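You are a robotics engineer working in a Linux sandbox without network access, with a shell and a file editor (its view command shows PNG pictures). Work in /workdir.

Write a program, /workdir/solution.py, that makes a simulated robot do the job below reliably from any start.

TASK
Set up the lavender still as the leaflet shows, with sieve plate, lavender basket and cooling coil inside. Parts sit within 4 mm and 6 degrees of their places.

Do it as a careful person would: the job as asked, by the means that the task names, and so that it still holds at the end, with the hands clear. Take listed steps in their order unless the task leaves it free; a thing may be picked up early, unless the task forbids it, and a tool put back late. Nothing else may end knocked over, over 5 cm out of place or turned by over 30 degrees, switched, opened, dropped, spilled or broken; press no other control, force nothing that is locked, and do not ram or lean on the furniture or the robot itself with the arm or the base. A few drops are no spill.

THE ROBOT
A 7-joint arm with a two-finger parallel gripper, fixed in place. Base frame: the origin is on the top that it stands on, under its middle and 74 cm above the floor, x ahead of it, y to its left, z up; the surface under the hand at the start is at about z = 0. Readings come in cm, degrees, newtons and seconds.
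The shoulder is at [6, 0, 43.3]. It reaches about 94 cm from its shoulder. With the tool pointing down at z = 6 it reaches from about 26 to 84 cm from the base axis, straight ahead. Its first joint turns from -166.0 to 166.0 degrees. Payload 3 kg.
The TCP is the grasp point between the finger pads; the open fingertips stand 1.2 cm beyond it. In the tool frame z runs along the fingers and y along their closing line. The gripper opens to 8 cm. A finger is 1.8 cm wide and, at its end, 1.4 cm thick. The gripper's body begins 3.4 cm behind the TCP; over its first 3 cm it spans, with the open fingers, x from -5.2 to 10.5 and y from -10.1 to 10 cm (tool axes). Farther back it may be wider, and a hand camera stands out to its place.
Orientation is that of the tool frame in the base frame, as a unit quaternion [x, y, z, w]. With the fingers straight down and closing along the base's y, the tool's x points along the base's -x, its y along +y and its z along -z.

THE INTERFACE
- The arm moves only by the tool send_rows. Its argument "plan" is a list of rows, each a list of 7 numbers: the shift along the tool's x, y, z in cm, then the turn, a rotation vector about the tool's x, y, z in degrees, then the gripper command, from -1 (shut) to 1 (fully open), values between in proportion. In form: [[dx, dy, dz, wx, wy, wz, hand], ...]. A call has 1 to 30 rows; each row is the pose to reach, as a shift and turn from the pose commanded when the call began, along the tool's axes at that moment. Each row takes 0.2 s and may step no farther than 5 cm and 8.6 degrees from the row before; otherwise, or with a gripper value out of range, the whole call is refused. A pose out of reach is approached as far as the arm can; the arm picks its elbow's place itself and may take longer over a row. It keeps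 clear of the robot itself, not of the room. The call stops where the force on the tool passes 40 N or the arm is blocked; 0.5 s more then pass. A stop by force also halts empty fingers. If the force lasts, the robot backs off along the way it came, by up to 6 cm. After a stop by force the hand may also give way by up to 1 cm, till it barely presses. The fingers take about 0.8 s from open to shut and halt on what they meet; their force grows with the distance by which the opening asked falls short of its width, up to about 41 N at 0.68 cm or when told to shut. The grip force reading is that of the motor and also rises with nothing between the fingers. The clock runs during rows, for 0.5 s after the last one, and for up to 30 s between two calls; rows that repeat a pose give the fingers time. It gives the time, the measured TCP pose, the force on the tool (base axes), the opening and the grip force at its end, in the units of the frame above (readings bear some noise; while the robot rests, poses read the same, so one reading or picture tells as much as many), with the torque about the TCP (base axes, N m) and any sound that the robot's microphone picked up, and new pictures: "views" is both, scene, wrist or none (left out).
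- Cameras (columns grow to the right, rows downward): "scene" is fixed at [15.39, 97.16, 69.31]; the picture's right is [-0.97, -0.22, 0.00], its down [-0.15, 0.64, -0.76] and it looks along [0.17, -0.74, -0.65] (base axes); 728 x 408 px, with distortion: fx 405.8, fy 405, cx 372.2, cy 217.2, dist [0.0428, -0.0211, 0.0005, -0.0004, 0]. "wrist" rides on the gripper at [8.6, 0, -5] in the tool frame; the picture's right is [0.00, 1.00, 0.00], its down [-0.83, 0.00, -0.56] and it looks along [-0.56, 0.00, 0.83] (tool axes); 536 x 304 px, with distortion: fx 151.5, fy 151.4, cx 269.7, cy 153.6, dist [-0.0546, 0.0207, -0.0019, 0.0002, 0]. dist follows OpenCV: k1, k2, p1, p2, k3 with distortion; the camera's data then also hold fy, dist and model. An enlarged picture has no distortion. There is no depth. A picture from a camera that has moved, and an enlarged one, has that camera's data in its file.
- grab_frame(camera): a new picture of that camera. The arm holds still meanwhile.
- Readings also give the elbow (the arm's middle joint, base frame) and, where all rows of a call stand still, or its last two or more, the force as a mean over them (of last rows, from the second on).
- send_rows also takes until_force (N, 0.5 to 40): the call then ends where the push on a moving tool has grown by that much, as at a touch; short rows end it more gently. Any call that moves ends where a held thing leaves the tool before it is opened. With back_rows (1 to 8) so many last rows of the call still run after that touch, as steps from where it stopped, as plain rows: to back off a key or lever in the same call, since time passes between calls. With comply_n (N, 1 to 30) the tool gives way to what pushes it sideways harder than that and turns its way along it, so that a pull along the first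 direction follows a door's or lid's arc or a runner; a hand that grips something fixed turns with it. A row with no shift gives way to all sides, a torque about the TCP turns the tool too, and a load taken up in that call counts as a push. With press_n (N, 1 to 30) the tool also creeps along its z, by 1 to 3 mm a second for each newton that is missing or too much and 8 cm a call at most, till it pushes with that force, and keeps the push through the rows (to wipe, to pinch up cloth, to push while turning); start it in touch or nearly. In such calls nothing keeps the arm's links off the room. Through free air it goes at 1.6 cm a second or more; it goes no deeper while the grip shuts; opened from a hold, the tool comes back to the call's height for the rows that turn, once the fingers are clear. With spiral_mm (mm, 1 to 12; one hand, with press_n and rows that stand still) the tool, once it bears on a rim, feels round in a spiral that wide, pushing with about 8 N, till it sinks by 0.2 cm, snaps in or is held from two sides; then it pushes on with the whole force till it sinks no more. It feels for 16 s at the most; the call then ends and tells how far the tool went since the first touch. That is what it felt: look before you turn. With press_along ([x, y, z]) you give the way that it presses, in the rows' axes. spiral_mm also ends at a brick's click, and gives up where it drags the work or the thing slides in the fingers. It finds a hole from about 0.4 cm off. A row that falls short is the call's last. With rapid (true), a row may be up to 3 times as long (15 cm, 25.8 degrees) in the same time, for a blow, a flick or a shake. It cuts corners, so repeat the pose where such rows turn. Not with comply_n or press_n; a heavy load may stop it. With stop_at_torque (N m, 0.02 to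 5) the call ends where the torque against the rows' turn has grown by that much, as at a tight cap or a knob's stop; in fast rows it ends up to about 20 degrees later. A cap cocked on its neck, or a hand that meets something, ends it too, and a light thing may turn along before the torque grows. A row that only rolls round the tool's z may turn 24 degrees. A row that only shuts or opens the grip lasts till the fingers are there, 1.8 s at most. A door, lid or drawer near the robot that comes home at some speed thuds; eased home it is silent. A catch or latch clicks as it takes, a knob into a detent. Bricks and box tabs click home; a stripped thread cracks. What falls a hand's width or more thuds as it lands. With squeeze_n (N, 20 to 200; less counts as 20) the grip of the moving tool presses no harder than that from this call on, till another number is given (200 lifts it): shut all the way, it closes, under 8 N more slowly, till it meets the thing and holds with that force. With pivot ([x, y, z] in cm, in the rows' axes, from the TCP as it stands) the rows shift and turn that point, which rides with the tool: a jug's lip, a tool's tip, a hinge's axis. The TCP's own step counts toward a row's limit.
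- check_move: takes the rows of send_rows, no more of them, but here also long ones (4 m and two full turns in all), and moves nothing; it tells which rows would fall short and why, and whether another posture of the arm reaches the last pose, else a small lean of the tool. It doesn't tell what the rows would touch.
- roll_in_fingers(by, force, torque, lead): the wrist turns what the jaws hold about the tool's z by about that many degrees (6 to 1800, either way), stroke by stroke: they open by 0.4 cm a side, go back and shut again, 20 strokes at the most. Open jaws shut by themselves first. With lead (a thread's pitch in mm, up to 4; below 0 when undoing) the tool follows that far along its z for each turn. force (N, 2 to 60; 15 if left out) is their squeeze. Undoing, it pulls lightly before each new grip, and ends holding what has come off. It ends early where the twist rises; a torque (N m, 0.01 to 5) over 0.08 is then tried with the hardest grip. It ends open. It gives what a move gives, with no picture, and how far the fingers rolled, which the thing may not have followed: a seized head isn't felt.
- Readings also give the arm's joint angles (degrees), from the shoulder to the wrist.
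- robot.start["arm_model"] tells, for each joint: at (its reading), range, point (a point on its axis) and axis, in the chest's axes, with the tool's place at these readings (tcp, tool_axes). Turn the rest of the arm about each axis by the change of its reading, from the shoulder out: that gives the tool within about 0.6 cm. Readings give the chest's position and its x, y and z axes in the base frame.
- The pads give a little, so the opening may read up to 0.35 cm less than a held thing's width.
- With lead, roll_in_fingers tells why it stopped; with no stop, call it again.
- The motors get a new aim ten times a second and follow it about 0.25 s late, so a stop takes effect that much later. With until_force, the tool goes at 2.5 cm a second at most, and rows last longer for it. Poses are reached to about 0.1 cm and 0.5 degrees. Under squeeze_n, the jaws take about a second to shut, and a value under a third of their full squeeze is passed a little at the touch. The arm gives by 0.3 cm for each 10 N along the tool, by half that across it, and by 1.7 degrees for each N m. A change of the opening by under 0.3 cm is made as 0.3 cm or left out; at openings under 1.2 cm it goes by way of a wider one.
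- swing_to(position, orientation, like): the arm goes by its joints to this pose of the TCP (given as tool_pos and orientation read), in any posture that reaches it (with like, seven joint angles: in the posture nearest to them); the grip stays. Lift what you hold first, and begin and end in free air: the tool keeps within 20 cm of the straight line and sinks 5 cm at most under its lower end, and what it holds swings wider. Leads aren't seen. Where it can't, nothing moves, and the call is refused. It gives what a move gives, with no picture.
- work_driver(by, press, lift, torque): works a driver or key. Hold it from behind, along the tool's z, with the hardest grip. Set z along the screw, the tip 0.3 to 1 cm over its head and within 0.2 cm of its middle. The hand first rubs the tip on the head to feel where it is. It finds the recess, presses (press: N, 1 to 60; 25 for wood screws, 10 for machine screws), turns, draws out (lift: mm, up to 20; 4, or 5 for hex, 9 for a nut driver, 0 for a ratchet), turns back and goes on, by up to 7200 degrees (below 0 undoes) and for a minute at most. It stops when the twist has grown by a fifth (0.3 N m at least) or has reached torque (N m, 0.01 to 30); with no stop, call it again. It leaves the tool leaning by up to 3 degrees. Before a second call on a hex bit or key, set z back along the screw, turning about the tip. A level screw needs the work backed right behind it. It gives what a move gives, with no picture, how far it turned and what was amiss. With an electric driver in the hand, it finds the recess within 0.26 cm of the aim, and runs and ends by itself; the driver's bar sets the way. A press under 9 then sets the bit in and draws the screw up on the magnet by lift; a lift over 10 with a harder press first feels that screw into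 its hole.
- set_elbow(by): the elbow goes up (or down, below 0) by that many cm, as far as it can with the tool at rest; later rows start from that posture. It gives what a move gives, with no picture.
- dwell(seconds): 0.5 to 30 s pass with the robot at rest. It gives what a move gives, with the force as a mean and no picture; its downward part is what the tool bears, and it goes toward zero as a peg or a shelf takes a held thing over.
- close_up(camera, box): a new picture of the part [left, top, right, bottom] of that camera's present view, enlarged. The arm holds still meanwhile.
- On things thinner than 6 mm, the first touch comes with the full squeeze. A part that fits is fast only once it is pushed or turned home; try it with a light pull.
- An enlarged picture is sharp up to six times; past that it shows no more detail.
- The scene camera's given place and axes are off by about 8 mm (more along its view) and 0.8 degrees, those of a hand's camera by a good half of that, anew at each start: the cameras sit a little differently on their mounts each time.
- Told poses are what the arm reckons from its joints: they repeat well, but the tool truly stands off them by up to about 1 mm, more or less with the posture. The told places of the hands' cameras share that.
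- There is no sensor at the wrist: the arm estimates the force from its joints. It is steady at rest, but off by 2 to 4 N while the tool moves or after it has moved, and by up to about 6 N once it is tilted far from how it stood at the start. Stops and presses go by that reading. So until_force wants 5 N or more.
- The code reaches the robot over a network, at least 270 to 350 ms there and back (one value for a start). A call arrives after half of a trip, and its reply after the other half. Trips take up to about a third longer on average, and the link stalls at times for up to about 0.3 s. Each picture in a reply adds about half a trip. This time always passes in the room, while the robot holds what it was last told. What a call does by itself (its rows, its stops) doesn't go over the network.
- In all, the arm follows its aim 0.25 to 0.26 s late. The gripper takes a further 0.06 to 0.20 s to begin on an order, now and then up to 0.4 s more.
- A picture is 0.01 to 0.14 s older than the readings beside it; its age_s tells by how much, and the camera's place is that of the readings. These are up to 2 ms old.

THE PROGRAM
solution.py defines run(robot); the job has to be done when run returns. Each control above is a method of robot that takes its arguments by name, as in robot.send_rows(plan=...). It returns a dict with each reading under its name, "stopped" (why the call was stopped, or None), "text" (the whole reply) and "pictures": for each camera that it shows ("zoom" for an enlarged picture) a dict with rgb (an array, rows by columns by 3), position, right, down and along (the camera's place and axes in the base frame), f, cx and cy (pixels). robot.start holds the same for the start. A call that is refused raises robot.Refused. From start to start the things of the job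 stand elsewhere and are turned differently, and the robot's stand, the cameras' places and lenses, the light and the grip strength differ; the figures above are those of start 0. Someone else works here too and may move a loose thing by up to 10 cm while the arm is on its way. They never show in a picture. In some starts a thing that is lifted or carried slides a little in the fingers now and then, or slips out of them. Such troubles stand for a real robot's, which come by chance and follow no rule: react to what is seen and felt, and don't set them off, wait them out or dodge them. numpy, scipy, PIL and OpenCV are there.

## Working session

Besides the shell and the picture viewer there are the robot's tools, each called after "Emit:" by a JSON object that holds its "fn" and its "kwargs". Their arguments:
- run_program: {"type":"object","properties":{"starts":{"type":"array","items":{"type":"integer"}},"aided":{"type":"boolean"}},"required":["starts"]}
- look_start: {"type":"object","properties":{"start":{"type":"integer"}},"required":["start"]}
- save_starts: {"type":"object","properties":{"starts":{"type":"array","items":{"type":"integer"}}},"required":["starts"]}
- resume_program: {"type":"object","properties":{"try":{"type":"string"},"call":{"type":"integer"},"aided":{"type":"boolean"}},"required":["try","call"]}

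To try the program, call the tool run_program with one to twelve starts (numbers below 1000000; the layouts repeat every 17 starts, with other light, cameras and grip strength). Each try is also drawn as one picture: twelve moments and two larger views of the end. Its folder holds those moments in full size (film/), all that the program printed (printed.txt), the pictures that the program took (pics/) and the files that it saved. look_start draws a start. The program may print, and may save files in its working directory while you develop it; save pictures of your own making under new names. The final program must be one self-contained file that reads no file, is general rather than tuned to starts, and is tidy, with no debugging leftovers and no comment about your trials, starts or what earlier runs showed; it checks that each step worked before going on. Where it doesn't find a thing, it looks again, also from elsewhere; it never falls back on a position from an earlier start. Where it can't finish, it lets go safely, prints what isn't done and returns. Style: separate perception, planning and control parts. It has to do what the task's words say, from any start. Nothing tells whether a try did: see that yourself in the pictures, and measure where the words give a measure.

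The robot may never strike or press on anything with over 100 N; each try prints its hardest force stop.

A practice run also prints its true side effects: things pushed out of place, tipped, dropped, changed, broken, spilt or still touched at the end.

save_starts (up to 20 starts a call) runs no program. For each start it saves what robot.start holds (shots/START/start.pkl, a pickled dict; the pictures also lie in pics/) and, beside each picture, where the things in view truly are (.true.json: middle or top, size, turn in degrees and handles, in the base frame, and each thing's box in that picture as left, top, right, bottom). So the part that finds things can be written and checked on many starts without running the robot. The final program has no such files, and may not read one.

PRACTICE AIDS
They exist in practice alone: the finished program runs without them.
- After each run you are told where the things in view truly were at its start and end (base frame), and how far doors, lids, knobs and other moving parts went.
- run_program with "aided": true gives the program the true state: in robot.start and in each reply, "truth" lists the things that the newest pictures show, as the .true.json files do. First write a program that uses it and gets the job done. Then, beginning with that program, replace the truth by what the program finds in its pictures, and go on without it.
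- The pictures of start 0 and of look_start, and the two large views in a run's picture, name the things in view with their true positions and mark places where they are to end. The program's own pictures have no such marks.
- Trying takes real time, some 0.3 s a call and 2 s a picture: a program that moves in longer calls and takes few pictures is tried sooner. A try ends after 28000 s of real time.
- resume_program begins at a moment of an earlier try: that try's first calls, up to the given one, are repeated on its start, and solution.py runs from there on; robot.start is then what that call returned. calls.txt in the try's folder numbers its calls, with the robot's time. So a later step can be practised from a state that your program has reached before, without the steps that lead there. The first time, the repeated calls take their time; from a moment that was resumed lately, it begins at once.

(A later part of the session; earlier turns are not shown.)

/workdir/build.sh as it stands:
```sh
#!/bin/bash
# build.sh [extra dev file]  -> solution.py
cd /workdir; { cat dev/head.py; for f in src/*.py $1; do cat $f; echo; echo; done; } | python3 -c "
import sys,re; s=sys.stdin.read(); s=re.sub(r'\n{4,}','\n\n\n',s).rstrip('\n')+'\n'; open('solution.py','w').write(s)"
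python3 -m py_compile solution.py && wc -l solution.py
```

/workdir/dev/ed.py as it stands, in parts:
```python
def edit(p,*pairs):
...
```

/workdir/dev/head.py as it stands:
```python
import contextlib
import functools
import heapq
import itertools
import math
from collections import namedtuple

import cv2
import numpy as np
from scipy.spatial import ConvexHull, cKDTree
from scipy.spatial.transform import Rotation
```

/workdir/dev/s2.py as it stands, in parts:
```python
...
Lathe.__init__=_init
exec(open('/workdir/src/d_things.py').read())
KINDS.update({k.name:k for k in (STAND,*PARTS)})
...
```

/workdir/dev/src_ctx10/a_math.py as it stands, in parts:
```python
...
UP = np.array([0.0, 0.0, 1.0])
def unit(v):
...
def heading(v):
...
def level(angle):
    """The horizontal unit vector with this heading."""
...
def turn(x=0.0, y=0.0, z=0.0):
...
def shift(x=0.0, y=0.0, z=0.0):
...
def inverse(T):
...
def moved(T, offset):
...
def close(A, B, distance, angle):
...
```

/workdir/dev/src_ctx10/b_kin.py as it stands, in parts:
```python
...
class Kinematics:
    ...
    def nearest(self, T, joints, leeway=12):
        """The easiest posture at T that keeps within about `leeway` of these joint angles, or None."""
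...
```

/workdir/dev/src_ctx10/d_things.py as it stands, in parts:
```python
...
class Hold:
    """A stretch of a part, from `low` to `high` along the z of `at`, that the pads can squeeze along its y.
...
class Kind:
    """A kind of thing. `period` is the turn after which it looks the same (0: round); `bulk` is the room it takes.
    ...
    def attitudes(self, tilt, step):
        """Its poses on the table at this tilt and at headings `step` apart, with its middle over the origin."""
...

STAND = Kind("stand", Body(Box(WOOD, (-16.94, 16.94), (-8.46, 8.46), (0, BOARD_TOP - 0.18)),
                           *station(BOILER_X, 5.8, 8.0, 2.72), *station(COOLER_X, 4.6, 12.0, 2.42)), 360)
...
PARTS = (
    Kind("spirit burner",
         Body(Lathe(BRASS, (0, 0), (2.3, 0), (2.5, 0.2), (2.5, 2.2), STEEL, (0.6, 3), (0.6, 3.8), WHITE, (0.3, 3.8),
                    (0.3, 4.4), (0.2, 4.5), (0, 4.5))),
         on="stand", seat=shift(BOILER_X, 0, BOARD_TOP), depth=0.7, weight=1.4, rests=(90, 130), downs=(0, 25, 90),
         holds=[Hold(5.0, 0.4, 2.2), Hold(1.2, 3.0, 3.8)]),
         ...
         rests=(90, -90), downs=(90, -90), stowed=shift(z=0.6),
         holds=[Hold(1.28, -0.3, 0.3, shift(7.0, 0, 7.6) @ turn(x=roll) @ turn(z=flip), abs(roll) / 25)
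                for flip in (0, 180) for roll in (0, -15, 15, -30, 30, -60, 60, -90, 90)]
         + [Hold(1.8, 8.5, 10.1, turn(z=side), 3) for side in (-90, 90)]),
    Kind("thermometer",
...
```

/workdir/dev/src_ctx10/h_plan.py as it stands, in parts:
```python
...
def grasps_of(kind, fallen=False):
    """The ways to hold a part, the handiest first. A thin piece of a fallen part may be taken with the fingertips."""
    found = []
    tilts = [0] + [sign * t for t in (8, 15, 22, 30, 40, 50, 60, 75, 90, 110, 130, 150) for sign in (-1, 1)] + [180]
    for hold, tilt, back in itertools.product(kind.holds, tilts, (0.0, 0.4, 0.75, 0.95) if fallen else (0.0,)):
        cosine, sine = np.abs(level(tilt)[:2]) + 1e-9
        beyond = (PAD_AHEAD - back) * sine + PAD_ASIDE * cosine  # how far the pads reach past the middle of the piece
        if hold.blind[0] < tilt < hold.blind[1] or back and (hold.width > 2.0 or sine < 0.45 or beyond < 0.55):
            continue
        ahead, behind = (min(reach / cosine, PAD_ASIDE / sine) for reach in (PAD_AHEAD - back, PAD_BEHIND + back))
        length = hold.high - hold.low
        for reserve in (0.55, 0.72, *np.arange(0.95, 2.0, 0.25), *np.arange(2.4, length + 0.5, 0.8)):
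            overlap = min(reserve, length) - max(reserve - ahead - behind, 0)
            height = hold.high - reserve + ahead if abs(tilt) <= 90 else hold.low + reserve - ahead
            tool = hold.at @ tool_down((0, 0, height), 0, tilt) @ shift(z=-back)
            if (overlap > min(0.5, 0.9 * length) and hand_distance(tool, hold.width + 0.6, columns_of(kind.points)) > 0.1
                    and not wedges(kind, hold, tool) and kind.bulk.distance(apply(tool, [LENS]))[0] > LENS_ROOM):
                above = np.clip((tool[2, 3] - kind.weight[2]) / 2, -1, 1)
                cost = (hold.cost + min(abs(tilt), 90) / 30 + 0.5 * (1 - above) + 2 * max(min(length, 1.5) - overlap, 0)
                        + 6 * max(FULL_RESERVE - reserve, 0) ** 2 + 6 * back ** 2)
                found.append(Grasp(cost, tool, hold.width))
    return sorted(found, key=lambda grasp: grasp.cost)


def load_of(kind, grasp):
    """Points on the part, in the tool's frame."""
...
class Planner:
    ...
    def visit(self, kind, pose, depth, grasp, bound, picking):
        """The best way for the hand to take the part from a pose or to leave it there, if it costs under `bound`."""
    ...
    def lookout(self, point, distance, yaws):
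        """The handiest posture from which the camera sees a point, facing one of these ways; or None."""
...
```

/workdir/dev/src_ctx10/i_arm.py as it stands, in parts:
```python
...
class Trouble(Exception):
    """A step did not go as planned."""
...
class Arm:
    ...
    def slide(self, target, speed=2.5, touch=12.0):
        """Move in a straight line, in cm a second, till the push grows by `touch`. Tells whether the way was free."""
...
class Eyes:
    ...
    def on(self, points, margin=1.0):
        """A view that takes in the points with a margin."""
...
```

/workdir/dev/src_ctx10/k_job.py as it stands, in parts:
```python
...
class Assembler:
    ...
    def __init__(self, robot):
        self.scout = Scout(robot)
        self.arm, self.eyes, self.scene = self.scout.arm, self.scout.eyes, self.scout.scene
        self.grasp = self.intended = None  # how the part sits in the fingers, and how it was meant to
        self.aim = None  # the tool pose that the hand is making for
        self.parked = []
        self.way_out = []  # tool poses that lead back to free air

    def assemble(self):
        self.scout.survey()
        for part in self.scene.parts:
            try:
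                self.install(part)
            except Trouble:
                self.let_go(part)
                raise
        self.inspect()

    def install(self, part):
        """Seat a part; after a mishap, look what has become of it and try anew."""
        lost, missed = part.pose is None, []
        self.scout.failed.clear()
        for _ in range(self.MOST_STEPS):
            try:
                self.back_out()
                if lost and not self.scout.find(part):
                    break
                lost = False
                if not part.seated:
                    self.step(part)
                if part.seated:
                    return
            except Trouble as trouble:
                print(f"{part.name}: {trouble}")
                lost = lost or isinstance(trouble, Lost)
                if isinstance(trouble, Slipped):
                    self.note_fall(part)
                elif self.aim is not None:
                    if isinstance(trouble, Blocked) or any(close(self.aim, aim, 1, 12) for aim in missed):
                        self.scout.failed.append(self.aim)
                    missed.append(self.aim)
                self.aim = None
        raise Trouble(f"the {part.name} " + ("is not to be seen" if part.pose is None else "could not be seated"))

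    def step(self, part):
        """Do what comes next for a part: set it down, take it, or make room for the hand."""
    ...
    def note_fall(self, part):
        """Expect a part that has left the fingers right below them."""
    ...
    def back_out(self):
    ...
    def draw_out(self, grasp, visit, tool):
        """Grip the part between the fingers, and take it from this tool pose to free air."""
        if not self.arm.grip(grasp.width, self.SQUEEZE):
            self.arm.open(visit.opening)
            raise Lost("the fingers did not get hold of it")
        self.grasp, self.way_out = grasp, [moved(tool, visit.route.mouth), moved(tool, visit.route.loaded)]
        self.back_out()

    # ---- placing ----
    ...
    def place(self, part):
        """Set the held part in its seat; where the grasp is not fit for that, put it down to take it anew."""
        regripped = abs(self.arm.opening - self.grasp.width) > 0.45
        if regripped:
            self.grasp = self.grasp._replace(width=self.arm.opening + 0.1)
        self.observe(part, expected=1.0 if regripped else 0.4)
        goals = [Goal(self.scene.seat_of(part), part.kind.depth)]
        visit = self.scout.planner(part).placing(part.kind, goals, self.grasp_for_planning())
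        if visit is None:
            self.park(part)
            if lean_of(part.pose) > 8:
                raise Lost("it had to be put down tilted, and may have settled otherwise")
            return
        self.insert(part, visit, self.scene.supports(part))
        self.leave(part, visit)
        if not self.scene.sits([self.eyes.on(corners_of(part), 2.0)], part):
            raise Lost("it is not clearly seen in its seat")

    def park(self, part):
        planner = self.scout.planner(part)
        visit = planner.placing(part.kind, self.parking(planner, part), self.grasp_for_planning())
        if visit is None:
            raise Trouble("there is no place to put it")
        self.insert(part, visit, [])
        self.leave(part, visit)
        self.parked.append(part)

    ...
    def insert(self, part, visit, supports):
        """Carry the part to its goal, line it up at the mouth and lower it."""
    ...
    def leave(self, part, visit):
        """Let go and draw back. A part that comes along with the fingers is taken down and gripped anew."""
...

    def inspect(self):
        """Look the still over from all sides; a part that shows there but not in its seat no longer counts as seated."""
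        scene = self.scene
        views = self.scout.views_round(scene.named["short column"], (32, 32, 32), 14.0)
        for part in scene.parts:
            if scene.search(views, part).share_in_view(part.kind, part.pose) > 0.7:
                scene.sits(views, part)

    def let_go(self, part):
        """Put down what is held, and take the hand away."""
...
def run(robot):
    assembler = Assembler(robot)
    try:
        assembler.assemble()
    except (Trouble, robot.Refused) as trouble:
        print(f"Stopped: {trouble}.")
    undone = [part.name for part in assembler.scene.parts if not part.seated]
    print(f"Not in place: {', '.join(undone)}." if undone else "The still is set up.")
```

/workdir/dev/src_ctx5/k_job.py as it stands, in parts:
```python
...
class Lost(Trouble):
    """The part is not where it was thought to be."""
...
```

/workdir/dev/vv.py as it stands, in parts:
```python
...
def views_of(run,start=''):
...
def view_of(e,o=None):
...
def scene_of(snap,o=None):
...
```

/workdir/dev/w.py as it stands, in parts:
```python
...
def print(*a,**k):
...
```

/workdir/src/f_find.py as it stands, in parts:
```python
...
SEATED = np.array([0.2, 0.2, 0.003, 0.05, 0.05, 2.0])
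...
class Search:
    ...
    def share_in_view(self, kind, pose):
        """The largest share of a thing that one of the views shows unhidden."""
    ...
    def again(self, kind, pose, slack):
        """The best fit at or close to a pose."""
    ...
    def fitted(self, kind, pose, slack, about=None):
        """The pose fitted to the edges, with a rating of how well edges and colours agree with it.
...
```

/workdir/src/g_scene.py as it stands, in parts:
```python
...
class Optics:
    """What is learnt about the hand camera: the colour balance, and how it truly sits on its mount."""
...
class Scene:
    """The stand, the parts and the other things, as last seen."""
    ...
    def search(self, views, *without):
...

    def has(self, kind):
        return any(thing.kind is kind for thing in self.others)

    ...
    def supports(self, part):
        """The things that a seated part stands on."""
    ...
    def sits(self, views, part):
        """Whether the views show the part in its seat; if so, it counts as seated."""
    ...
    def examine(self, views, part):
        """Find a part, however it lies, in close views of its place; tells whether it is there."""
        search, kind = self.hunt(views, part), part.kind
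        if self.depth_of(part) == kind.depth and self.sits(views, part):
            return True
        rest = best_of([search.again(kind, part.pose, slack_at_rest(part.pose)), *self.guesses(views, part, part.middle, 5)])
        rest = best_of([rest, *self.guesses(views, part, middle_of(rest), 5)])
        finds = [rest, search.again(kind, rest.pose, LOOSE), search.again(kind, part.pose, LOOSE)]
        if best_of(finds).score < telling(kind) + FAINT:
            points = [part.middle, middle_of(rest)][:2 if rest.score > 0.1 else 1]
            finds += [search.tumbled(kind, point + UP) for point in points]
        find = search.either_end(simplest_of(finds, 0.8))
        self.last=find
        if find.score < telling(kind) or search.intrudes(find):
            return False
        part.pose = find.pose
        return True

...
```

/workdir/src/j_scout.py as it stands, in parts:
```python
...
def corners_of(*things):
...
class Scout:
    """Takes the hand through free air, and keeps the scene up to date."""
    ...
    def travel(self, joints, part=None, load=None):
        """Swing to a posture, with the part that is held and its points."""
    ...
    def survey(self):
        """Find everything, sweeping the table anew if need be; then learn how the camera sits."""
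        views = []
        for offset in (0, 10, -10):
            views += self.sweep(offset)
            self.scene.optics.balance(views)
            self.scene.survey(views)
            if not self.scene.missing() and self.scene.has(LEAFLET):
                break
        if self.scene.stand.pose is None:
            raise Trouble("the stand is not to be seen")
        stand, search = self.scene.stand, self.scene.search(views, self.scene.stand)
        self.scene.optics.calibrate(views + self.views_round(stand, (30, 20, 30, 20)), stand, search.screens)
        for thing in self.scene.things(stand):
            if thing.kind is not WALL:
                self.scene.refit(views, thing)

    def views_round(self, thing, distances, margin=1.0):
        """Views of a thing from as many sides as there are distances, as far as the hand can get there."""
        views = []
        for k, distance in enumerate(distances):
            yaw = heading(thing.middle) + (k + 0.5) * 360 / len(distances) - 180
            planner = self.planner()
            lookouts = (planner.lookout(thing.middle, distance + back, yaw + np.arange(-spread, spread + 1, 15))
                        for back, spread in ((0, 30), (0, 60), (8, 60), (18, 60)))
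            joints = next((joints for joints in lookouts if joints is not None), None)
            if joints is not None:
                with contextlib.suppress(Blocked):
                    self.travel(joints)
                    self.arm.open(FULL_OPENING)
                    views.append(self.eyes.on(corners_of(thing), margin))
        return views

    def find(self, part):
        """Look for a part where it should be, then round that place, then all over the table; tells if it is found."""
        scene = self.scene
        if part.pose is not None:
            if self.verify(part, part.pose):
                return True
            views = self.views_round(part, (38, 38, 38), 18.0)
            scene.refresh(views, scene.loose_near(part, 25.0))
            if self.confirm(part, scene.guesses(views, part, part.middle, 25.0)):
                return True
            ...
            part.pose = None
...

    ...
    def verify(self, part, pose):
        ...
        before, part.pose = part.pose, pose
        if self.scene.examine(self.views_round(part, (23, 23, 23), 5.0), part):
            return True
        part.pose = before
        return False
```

```bash
cd /workdir/dev && export OMP_NUM_THREADS=1 && python3 - <<'E'
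from ed import edit
edit('g_scene.py',("        self.last=find\n",""))
edit('d_things.py',
('''         holds=[Hold(1.28, -0.3, 0.3, shift(7.0, 0, 7.6) @ turn(x=roll) @ turn(z=flip), abs(roll) / 25)
                for flip in (0, 180) for roll in (0, -15, 15, -30, 30, -60, 60, -90, 90)]
         + [Hold(1.8, 8.5, 10.1, turn(z=side), 3) for side in (-90, 90)]),''','''         holds=swan_neck_holds()),'''),
('''STAND = Kind("stand"''','''def swan_neck_holds():
    """On the sloping tube, from above or from either side, and on the thermometer's socket."""
    rolls, slope = (0, -15, 15, -30, 30, -60, 60, -90, 90), 7.6
    return ([Hold(1.28, -0.3, 0.3, shift(7.0, 0, 7.6) @ turn(x=roll) @ turn(z=flip - slope * level(roll)[1]), abs(roll) / 25)
             for flip in (0, 180) for roll in rolls] + [Hold(1.8, 8.5, 10.1, turn(z=side), 3) for side in (-90, 90)])


STAND = Kind("stand"'''))
edit('k_job.py',
('''        self.parked = []
''','''        self.origin = None  # the visit at which the held part was taken, the tool's pose then, and the posture after it
        self.parked = []
'''),
('''        self.grasp, self.way_out = grasp, [moved(tool, visit.route.mouth), moved(tool, visit.route.loaded)]
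        self.back_out()
''','''        self.grasp, self.origin = grasp, (visit, tool)
        self.way_out = [moved(tool, visit.route.mouth), moved(tool, visit.route.loaded)]
        self.back_out()
'''),
("# the visit at which the held part was taken, the tool's pose then, and the posture after it","# the visit at which the held part was taken, and the tool's pose then"),
('''        if visit is None:
            raise Trouble("there is no place to put it")
        self.insert(part, visit, [])
        self.leave(part, visit)
        self.parked.append(part)
''','''        if visit is None:
            self.put_back(part)
            raise Lost("there was no place to put it but where it came from")
        self.insert(part, visit, [])
        self.leave(part, visit)
        self.parked.append(part)

    def put_back(self, part):
        """Set the part down where it was taken; that grip is not to be tried again."""
        arm, (visit, tool) = self.arm, self.origin
        above = moved(tool, visit.route.loaded)
        if not close(arm.tool, above, 3, 10):
            self.scout.travel(arm.kinematics.nearest(above, visit.joints, 180), part, load_of(part.kind, self.grasp))
        all(arm.slide(pose, touch=8.0) for pose in (above, moved(tool, visit.route.mouth), moved(tool, -UP)))
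        part.pose = arm.tool @ inverse(self.grasp.tool)
        self.scout.failed.append(tool)
        self.leave(part, visit)
'''))
E
cat p4.py; sed -n 60,108p ../src/b_kin.py; python3 -c "
from common import *
k=PARTS[12]; t=unit(np.array([6,0,-.8]))
print([round(float(h.at[:3,1]@t),3) for h in k.holds])"
```

```text
"""p4.py layout seed [names] : recovery plans for parts that have fallen over"""
from p1 import *
K=Kinematics(START); q=np.array(START['joint angles'],float)
s=int(sys.argv[1]); rng=np.random.default_rng(int(sys.argv[2])); sc=world(s); names=sys.argv[3:]
class Sc:
    failed=[]
    def planner(s,*w): return Planner(K,sc.things(*w),sc.table,q)
A=Assembler.__new__(Assembler); A.scene=sc; A.scout=Sc()
for part in sc.parts:
    k=part.kind; seat=sc.seat_of(part); home=part.middle
    for rest in k.rests if not names or any(n in k.name for n in names) else ():
        if (k.name,rest) in (('boiler',180),('funnel',90)): continue
        P=A.scout.planner(part)
        for _ in range(200):
            a=rng.uniform(); spot=(a*home+(1-a)*seat[:3,3]+rng.normal(size=3)*6)*(1,1,0)
            pose=moved(turn(z=rng.uniform(0,360))@k.attitudes(rest,400)[0],spot)
            if P.space.clearance(apply(pose,k.points))>0.1: break
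        part.pose=pose; A.parked=[]; out=[]; t0=time.time(); ok=False
        for step in range(6):
            plan=A.plan(part)
            if plan is None:
                push=A.scout.planner(part).nudge(k,part.pose); out.append('nudge' if push else 'NOWAY')
                if not push: break
                part.pose=push.outcome; continue
            v=A.scout.planner(part).placing(k,[Goal(seat,k.depth)],plan.grasp)
            ok=v is not None
            if not ok: v=A.scout.planner(part).placing(k,A.parking(A.scout.planner(part),part),plan.grasp); A.parked.append(part)
            if v is None: out.append('NOPARK'); break
            out.append('%s c%.0f g%.0f t%.0f>%.0f'%('seat' if ok else 'park%.0f'%angle_between(v.pose[:3,2],UP),plan.cost,plan.grasp.cost,tilt_of(plan.pick.pose@plan.grasp.tool),tilt_of(v.pose@plan.grasp.tool)))
            part.pose=v.pose; t=lean_of(v.pose)
            if not ok and t>1 and k.downs[0]==0:
                r=max([0]+[r for r in k.rests if r<=t+1])
                if k.name=='funnel': r=min(r,62)
                if abs(r-t)>1:
                    P=frame((0,0,0),rotation_of(unit(np.cross(UP,v.pose[:3,2]))*(r-t))@v.pose[:3,:3]); m=apply(v.pose,k.body.middle)-apply(P,k.body.middle)
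                    part.pose=moved(P,[m[0],m[1],-apply(P,k.body.corners)[:,2].min()])
            if ok: break
        print('ok ' if ok else 'BAD',s,k.name.split()[-1],rest,spot[:2].round(),' | '.join(out),'%.0fs'%(time.time()-t0),flush=True)
    part.pose=seat
            z3 = np.cos(q4)[:, None] * z5 - np.sin(q4)[:, None] * x4
            for lean in (1, -1):
                q1 = np.arctan2(lean * z3[:, 1], lean * z3[:, 0])
                q2 = lean * np.arccos(np.clip(z3[:, 2], -1, 1))
                y2 = np.stack([-np.sin(q1), np.cos(q1), 0 * q1], axis=1)
                q3 = np.arctan2(-np.sum(y4 * np.cross(y2, z3), axis=1), np.sum(y4 * y2, axis=1))
                found.append(np.stack([q1, q2, q3, q4, q5, q6, q7], axis=1).reshape(len(poses), -1, 7))
        q = np.degrees(np.concatenate(found, axis=1))
        q[..., 5] = wrap(q[..., 5] - 73) + 73
        return q

    def postures(self, T, last=None):
        """The postures that reach the tool pose T, at these angles of the last joint or all along its range."""
        q = self.solutions([T], np.arange(self.low[6], self.high[6], 2.0) if last is None else last)[0]
        return q[self.margin(q) >= 0]

    def least_costs(self, poses, cost):
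        """For each pose, roughly the least `cost(postures)`; infinite where it is out of reach."""
        q = self.solutions(poses, np.arange(self.low[6], self.high[6], 4.0))
        with np.errstate(invalid="ignore"):
            untwist = q[..., 2] * np.clip(1.3 - np.abs(q[..., 1]) / 12, 0, 1)
            q[..., 0], q[..., 2] = wrap(q[..., 0] + untwist), q[..., 2] - untwist
            return np.where(self.margin(q) >= 0, cost(q), np.inf).min(axis=1)

    def best(self, T, cost):
        """The posture at T for which `cost(postures)` is least, or None."""
        found = self.postures(T)
        if not len(found):
            return None
        seeds = found[np.argsort(cost(found))[:3], 6]
        upright = found[np.argmin(np.abs(found[:, 1])), 6]
        found = self.postures(T, np.add.outer([*seeds, upright], np.linspace(-2, 2, 21)).ravel())
        return found[np.argmin(cost(found))]

    def nearest(self, T, joints, leeway=12):
        """The easiest posture at T that keeps within about `leeway` of these joint angles, or None."""
        return self.best(T, lambda q: self.strain(q) + np.sum(((q - joints) / leeway) ** 2, axis=-1))

    def strain(self, joints):
        """A cost for twisted postures and for joints near their ends."""
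        slack = np.minimum(joints - self.low, self.high - joints)
        tight = np.maximum(1 - slack / (25, 20, 25, 12, 25, 20, 20), 0)
        return 6 * np.sum(tight ** 2, axis=-1) + (joints[..., 2] / 45) ** 2 + (joints[..., 4] / 110) ** 2

    def margin(self, joints):
        """How far the joint nearest to one of its ends is from it."""
        return np.minimum(joints - self.low, self.high - joints).min(axis=-1)


[0.0, 0.0, -0.0, 0.0, -0.0, 0.0, -0.0, -0.0, 0.0, -0.0, -0.0, 0.0, -0.0, 0.0, -0.0, 0.0, 0.0, -0.0, 0.991, -0.991]
```

```bash
cd /workdir/dev && export OMP_NUM_THREADS=1 && python3 - <<'E'
from ed import edit
edit('k_job.py',
('''        above = moved(tool, visit.route.loaded)
        if not close(arm.tool, above, 3, 10):
            self.scout.travel(arm.kinematics.nearest(above, visit.joints, 180), part, load_of(part.kind, self.grasp))
        all(arm.slide(pose, touch=8.0) for pose in (above, moved(tool, visit.route.mouth), moved(tool, -UP)))
''','''        if not close(arm.tool, moved(tool, visit.route.loaded), 3, 10):
            self.scout.travel(visit.joints, part, load_of(part.kind, self.grasp))
        for offset in (visit.route.loaded, visit.route.mouth, -UP):
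            if not arm.slide(moved(tool, offset), touch=8.0):
                break
'''))
edit('h_plan.py',("back and (hold.width > 2.0 or sine","back and (back * hold.width > 1.5 or sine"))
edit('/workdir/dev/p4.py',("@k.attitudes(rest,400)[0],spot)","@k.attitudes(rest,400)[0]@turn(z=rng.uniform(0,360)*(k.dial is not None)),spot)"))
E
(for s in 1 4 7 9; do python3 p4.py $s 1 thermo; done > /tmp/a.txt 2>&1 &); for s in 2 5 8 13; do timeout 140 python3 p4.py $s 1 thermo swan; done; cat /tmp/a.txt
```

```text
ok  2 neck 90 [35. -0.] seat c11 g8 t0>90 8s
ok  2 neck -90 [ 52. -13.] seat c13 g10 t15>75 3s
ok  2 thermometer 45 [19. -6.] seat c14 g5 t45>90 5s
BAD 2 thermometer 90 [ 29. -10.] park100 c30 g13 t20>18 | NOWAY 29s
ok  2 thermometer 180 [ 13. -19.] park100 c27 g9 t30>50 | seat c9 g3 t30>60 24s
ok  5 neck 90 [ 42. -28.] park90 c12 g9 t15>15 | seat c12 g9 t30>60 24s
ok  5 neck -90 [ 38. -33.] park90 c11 g8 t0>0 | park90 c21 g8 t0>0 | seat c18 g9 t30>60 26s
ok  5 thermometer 45 [ 31. -35.] seat c7 g1 t15>30 3s
ok  5 thermometer 90 [ 36. -24.] park100 c29 g13 t22>18 | seat c5 g2 t40>50 20s
ok  5 thermometer 180 [ 32. -42.] park100 c32 g9 t30>50 | seat c5 g2 t40>50 13s
ok  8 neck 90 [ 37. -34.] seat c10 g8 t0>90 8s
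ok  8 neck -90 [ 28. -47.] park90 c20 g13 t8>8 | park0 c18 g8 t0>90 | seat c5 g2 t21>21 22s
ok  8 thermometer 45 [  0. -35.] seat c12 g2 t6>40 4s
ok  8 thermometer 90 [-15. -45.] seat c5 g2 t40>50 1s
ok  8 thermometer 180 [  0. -41.] park100 c28 g9 t30>50 | seat c4 g2 t40>50 58s
ok  13 neck 90 [ 35. -34.] seat c10 g8 t0>90 8s
ok  13 neck -90 [ 30. -39.] park90 c11 g8 t0>0 | park0 c19 g8 t0>90 | seat c7 g2 t21>21 21s
ok  13 thermometer 45 [ -7. -29.] seat c5 g1 t30>15 3s
ok  13 thermometer 90 [  6. -31.] seat c7 g3 t30>60 1s
ok  13 thermometer 180 [  1. -34.] park100 c28 g9 t30>50 | park45 c10 g2 t40>5 | seat c13 g2 t5>40 83s
ok  1 thermometer 45 [ 39. -33.] seat c4 g1 t45>0 3s
ok  1 thermometer 90 [ 43. -40.] seat c19 g4 t4>90 3s
ok  1 thermometer 180 [ 47. -42.] park100 c28 g9 t30>50 | seat c5 g2 t40>50 69s
ok  4 thermometer 45 [ 51. -24.] seat c13 g2 t6>40 4s
ok  4 thermometer 90 [ 47. -18.] nudge | seat c16 g5 t5>90 22s
BAD 4 thermometer 180 [ 60. -26.] NOWAY 45s
ok  7 thermometer 45 [ -4. -34.] seat c6 g1 t45>0 3s
ok  7 thermometer 90 [-25. -41.] seat c5 g2 t40>50 1s
ok  7 thermometer 180 [ 21. -33.] park100 c33 g13 t30>50 | seat c15 g3 t30>60 26s
ok  9 thermometer 45 [-13. -53.] seat c4 g1 t37>8 3s
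ok  9 thermometer 90 [ 27. -38.] nudge | seat c11 g3 t30>60 16s
ok  9 thermometer 180 [ -4. -44.] park100 c28 g9 t30>50 | seat c4 g2 t40>50 48s
```

```bash
cd /workdir && for f in runs/02[5-9]*/log.txt runs/031*/log.txt; do n=$(grep -E "still is set up|Not in place" $f | awk '{print $1}'); [ -n "$n" ] && echo "$(basename $(dirname $f)): $(grep -E "^ *$n .*(sits|SITS|still is set|Not in place)" $f | sed -E 's/^ *[0-9]+ +[0-9]+s +//; s/ err.*//' | cut -c1-45 | tr '\n' ';')"; done
```

```text
025_start11: sits [69, 68, 68];!! The still is set up.;
025_start13: sits [60, 77, 75];sits [75, 53, 62];sits [62, 68, 71];!! The still is set up.;
025_start15: sits [67, 77, 76];sits [76, 69, 73];sits [73, 59, 65];!! The still is set up.;
025_start16: sits [64, 63, 65];sits [65, 73, 73];!! The still is set up.;
026_start17: !! Not in place: lavender basket, onion dome,;
026_start19: sits [64, 72, 71];sits [71, 69, 69];sits [69, 63, 62];!! The still is set up.;
026_start24: sits [64, 70, 70];sits [70, 60, 67];sits [67, 66, 69];!! The still is set up.;
026_start25: !! Not in place: spirit burner, large ring, b;
027_start26: sits [56, 80, 77];sits [77, 63, 67];NOT SITS [67, 62, 68];!! Not in place: thermometer.;
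027_start27: sits [65, 74, 74];sits [74, 53, 61];sits [61, 71, 72];!! The still is set up.;
027_start34: !! Not in place: thermometer.;
027_start42: sits [67, 75, 75];sits [75, 64, 68];sits [68, 72, 68];!! The still is set up.;
028_start18: sits [62, 76, 74];sits [74, 60, 61];sits [61, 73, 79];!! The still is set up.;
028_start20: sits [66, 62, 66];!! The still is set up.;
028_start21: !! Not in place: lavender basket, onion dome,;
028_start22: sits [68, 80, 79];sits [79, 61, 66];sits [66, 65, 72];!! The still is set up.;
028_start31: sits [65, 74, 74];sits [74, 65, 62];sits [62, 65, 66];!! The still is set up.;
028_start43: sits [50, 69, 72];sits [72, 50, 58];sits [58, 54, 56];!! The still is set up.;
028_start44: sits [60, 75, 73];sits [73, 63, 63];sits [63, 66, 66];!! The still is set up.;
028_start51: sits [56, 74, 76];sits [76, 61, 66];sits [66, 64, 66];!! The still is set up.;
031_start119: sits [60, 73, 77];sits [77, 65, 64];sits [64, 59, 68];!! The still is set up.;
031_start121: !! Not in place: thermometer.;
031_start123: !! Not in place: blue flask, funnel, small ri;
031_start125: !! Not in place: swan neck, thermometer.;
031_start128: !! Not in place: thermometer.;
031_start131: sits [61, 75, 76];sits [76, 67, 68];sits [68, 69, 72];!! The still is set up.;
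```

```bash
cd /workdir/dev && export OMP_NUM_THREADS=1 && cat > fi.py <<'E'
from vv import *
print([p.name.split()[-1][:6] for p in PARTS])
for arg in sys.argv[1:]:
    run,start=arg.split(':'); V=views_of(int(run),start); es=V[-3:]
    o=Optics(); o.mount,o.gain=es[-1]['mount'],es[-1]['gain']; views=[view_of(e,o) for e in es]
    sc=scene_of(es[-1]['before'],o); out=[]
    for p in sc.parts:
        s=sc.search(views,p); sh=s.share_in_view(p.kind,p.pose); f=s.fitted(p.kind,p.pose,SEATED); out.append('%2d/%2d%s'%(100*sh,100*f.score,'' if sc.sits(views,p) else 'x'))
    print(arg,' '.join('%-7s'%x for x in out))
E
python3 fi.py 25:11 25:13 25:15 25:16 26:19 26:24 27:26 27:27 27:42 28:18 28:20 28:22 28:31 28:43 28:44 28:51 31:119 31:131; tail -8 ../runs/027_start26/log.txt | cut -c1-200
```

```text
['burner', 'ring', 'boiler', 'plate', 'column', 'basket', 'dome', 'flask', 'funnel', 'ring', 'cooler', 'coil', 'neck', 'thermo']
25:11  0/ 0x  35/26x  47/57    0/ 0x  25/28    0/ 0x  64/74   24/ 2x   0/ 0x  37/50   52/62   33/69   61/64   93/69  
25:13  0/ 0x  37/18x  50/56    0/ 0x  27/39    0/ 0x  80/76   43/12x   3/ 0x  52/53   64/56   37/59   75/52   94/67  
25:15  0/ 0x  36/18x  49/60    0/ 0x  29/31    0/ 0x  72/76   25/ 7x   0/ 0x  43/44   52/64   35/71   80/67   94/57  
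25:16  0/ 0x  36/19x  56/58    0/ 0x  38/37    0/ 0x  81/64   17/ 0x   0/ 0x  37/42   49/59   35/63   68/55   91/73  
26:19  0/ 0x  33/23   50/65    0/ 0x  27/27x   0/ 0x  75/72   19/ 3x   0/ 0x  46/56   62/63   44/66   80/71   93/65  
26:24  0/ 0x  33/22   49/60    0/ 0x  28/44    0/ 0x  82/69   30/10x   4/ 0x  45/55   63/62   46/70   82/59   93/67  
27:26  0/ 0x  39/18x  51/65    0/ 0x  24/34    0/ 0x  78/79   38/10x   3/ 0x  50/50   62/55   40/63   77/64   95/63x 
27:27  0/ 0x  39/10x  49/63    0/ 0x  27/43    0/ 0x  78/74   37/22x   0/ 0x  53/49   65/57   38/62   75/54   89/74  
27:42  0/ 0x  36/22x  51/66    0/ 0x  29/48    0/ 0x  81/74   43/ 9x   1/ 0x  56/58   66/67   41/72   76/64   91/67  
28:18  0/ 0x  35/12x  51/65    0/ 0x  30/43    0/ 0x  78/76   52/11x   9/ 0x  59/41   67/58   36/54   79/61   90/73  
28:20  0/ 0x  35/22x  50/57    0/ 0x  28/31    0/ 0x  60/73   19/ 4x   0/ 0x  38/45   54/57   42/60   60/63   95/62  
28:22  0/ 0x  36/17x  50/70    0/ 0x  27/47    0/ 0x  79/80   38/18x   5/ 2x  57/50   66/62   41/68   79/62   89/65  
28:31  0/ 0x  35/20x  51/60    0/ 0x  28/24x   0/ 0x  75/74   21/ 7x   0/ 0x  37/55   62/63   45/67   80/64   92/64  
28:43  0/ 0x  37/15x  54/61    0/ 0x  28/39    0/ 0x  77/68   41/ 8x   5/ 0x  42/43   60/52   34/61   78/50   94/55  
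28:44  0/ 0x  37/17x  50/62    0/ 0x  27/44    0/ 0x  79/74   33/19x   0/ 0x  62/58   66/61   42/67   75/61   89/66  
28:51  0/ 0x  32/21   49/58    0/ 0x  25/27    0/ 0x  75/74   18/ 2x   0/ 0x  47/51   62/54   44/77   82/59   94/66  
31:119  0/ 0x  34/15x  49/60    0/ 0x  29/23x   0/ 0x  71/74   22/ 7x   0/ 0x  40/50   59/57   51/69   80/65   95/59  
31:131  0/ 0x  32/13x  50/62    0/ 0x  29/36    0/ 0x  75/74   20/ 9x   0/ 0x  49/50   63/61   46/65   82/67   93/69  
 535  944s   held [50, 50, 51, 50, 53] shift [ 0.16  0.1  -0.08] [ 0.7  0.  -4.8] err[ 0.03 -0.15 -0.12] tilt 0.5/2 yaw-4.0 toseat [0.03 0.02 2.15] 1.4 w3.34 F [0.5 1.8 1. ]
 536  962s   stop send_rows stopped in row 18: touch;  [0.3, 0.0, 0.6] [31.96, -7.44, 33.92]
 537  964s   held [48, 47, 51, 49] shift [ 0.15  0.11 -0.08] [ 0.4  0.  -3. ] err[-0.03 -0.18 -0.19] tilt 0.3/2 yaw-2.5 toseat [ 0.07 -0.13 -0.12] 1.3 w3.34 F [0.3 0.  0.6]
 541  974s   sits [49, 50, 56] err[-0.21 -0.06  0.03] tilt 0.0/0 yaw0.1 rel [-0.02 -0.01  0.  ]
 549  982s   sits [56, 80, 77] err[-0.24 -0.08  0.03] tilt 0.0/0 rel [ 0.24 -0.07  0.  ]
 549  982s   sits [77, 63, 67] err[-0.23 -0.   -0.02] tilt 0.0/0 yaw0.3 rel [-0.04  0.08  0.  ]
 549  982s   NOT SITS [67, 62, 68] err[-0.21 -0.06  0.03] tilt 0.0/0 yaw0.1 rel [-0.01 -0.04 -0.  ]
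 549  982s !! Not in place: thermometer.
```

```bash
cd /workdir/dev && export OMP_NUM_THREADS=1 && python3 - <<'E'
from ed import edit
edit('k_job.py',
('''        for part in self.scene.parts:
            try:
                self.install(part)
            except Trouble:
                self.let_go(part)
                raise
        self.inspect()

    def install(self, part):
        """Seat a part; after a mishap, look what has become of it and try anew."""
        lost, missed = part.pose is None, []
''','''        for _ in range(2 * len(PARTS)):
            if not self.scene.unseated():
                self.scout.inspect()
            if not self.scene.unseated():
                return
            part = self.scene.unseated()[0]
            try:
                self.install(part)
            except Trouble:
                self.let_go(part)
                raise

    def install(self, part):
        """Seat a part; after a mishap, look what has become of it and try anew, unless an earlier part needs seeing to."""
        lost, fallen, missed = part.pose is None, False, []
'''),
('''                lost = False
                if not part.seated:
                    self.step(part)
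                if part.seated:
                    return
''','''                if fallen:
                    self.scout.inspect()
                lost = fallen = False
                if part not in self.scene.unseated()[:1]:
                    return
                self.step(part)
'''),
('''                    self.note_fall(part)
''','''                    self.note_fall(part)
                    fallen = True
'''),
('''    def inspect(self):
        """Look the still over from all sides; a part that shows there but not in its seat no longer counts as seated."""
        scene = self.scene
        views = self.scout.views_round(scene.named["short column"], (32, 32, 32), 14.0)
        for part in scene.parts:
            if scene.search(views, part).share_in_view(part.kind, part.pose) > 0.7:
                scene.sits(views, part)

''',''),
("undone = [part.name for part in assembler.scene.parts if not part.seated]","undone = [part.name for part in assembler.scene.unseated()]"))
edit('g_scene.py',
('''    def has(self, kind):''','''    def unseated(self):
        return [part for part in self.parts if not part.seated]

    def bears(self, thing):
        """Whether a seated part stands on the thing."""
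        return any(part.seated and thing in self.supports(part) for part in self.parts)

    def has(self, kind):'''))
edit('j_scout.py',
('''    def views_round(self, thing, distances, margin=1.0):
        """Views of a thing from as many sides as there are distances, as far as the hand can get there."""
        views = []
        for k, distance in enumerate(distances):
            yaw = heading(thing.middle) + (k + 0.5) * 360 / len(distances) - 180
            planner = self.planner()
            lookouts = (planner.lookout(thing.middle, distance''','''    def views_round(self, things, distances, margin=1.0):
        """Views of some things from as many sides as there are distances, as far as the hand can get there."""
        views, middle = [], np.mean([thing.middle for thing in things], axis=0)
        for k, distance in enumerate(distances):
            yaw = heading(middle) + (k + 0.5) * 360 / len(distances) - 180
            planner = self.planner()
            lookouts = (planner.lookout(middle, distance'''),
("self.eyes.on(corners_of(thing), margin)","self.eyes.on(corners_of(*things), margin)"),
("self.views_round(stand, (30","self.views_round([stand], (30"),
("self.views_round(part, (38","self.views_round([part], (38"),
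("self.views_round(part, (23","self.views_round([part], (23"),
('''        part.pose = before
        return False
''','''        part.pose = before
        return False

    def inspect(self):
        """Look the still over from the top down, and go after any part that has left its seat."""
        scene, seated = self.scene, [part for part in self.scene.parts if part.seated]
        views = self.views_round(seated, (34, 34, 34), 2.0) if seated else []
        for part in reversed(seated):
            in_view = scene.search(views, part).share_in_view(part.kind, part.pose) > 0.6
            if in_view and not scene.bears(part) and not scene.sits(views, part):
                self.find(part)
'''))
E
cd .. && sed -n 18,62p src/k_job.py
```

```text
        self.way_out = []  # tool poses that lead back to free air

    def assemble(self):
        self.scout.survey()
        for _ in range(2 * len(PARTS)):
            if not self.scene.unseated():
                self.scout.inspect()
            if not self.scene.unseated():
                return
            part = self.scene.unseated()[0]
            try:
                self.install(part)
            except Trouble:
                self.let_go(part)
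                raise

    def install(self, part):
        """Seat a part; after a mishap, look what has become of it and try anew, unless an earlier part needs seeing to."""
        lost, fallen, missed = part.pose is None, False, []
        self.scout.failed.clear()
        for _ in range(self.MOST_STEPS):
            try:
                self.back_out()
                if lost and not self.scout.find(part):
                    break
                if fallen:
                    self.scout.inspect()
                lost = fallen = False
                if part not in self.scene.unseated()[:1]:
                    return
                self.step(part)
            except Trouble as trouble:
                print(f"{part.name}: {trouble}")
                lost = lost or isinstance(trouble, Lost)
                if isinstance(trouble, Slipped):
                    self.note_fall(part)
                    fallen = True
                elif self.aim is not None:
                    if isinstance(trouble, Blocked) or any(close(self.aim, aim, 1, 12) for aim in missed):
                        self.scout.failed.append(self.aim)
                    missed.append(self.aim)
                self.aim = None
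        raise Trouble(f"the {part.name} " + ("is not to be seen" if part.pose is None else "could not be seated"))

    def step(self, part):
```

```bash
cd /workdir
cat dev/cfg.py; ./build.sh dev/w.py
```

```text
2651 solution.py
```

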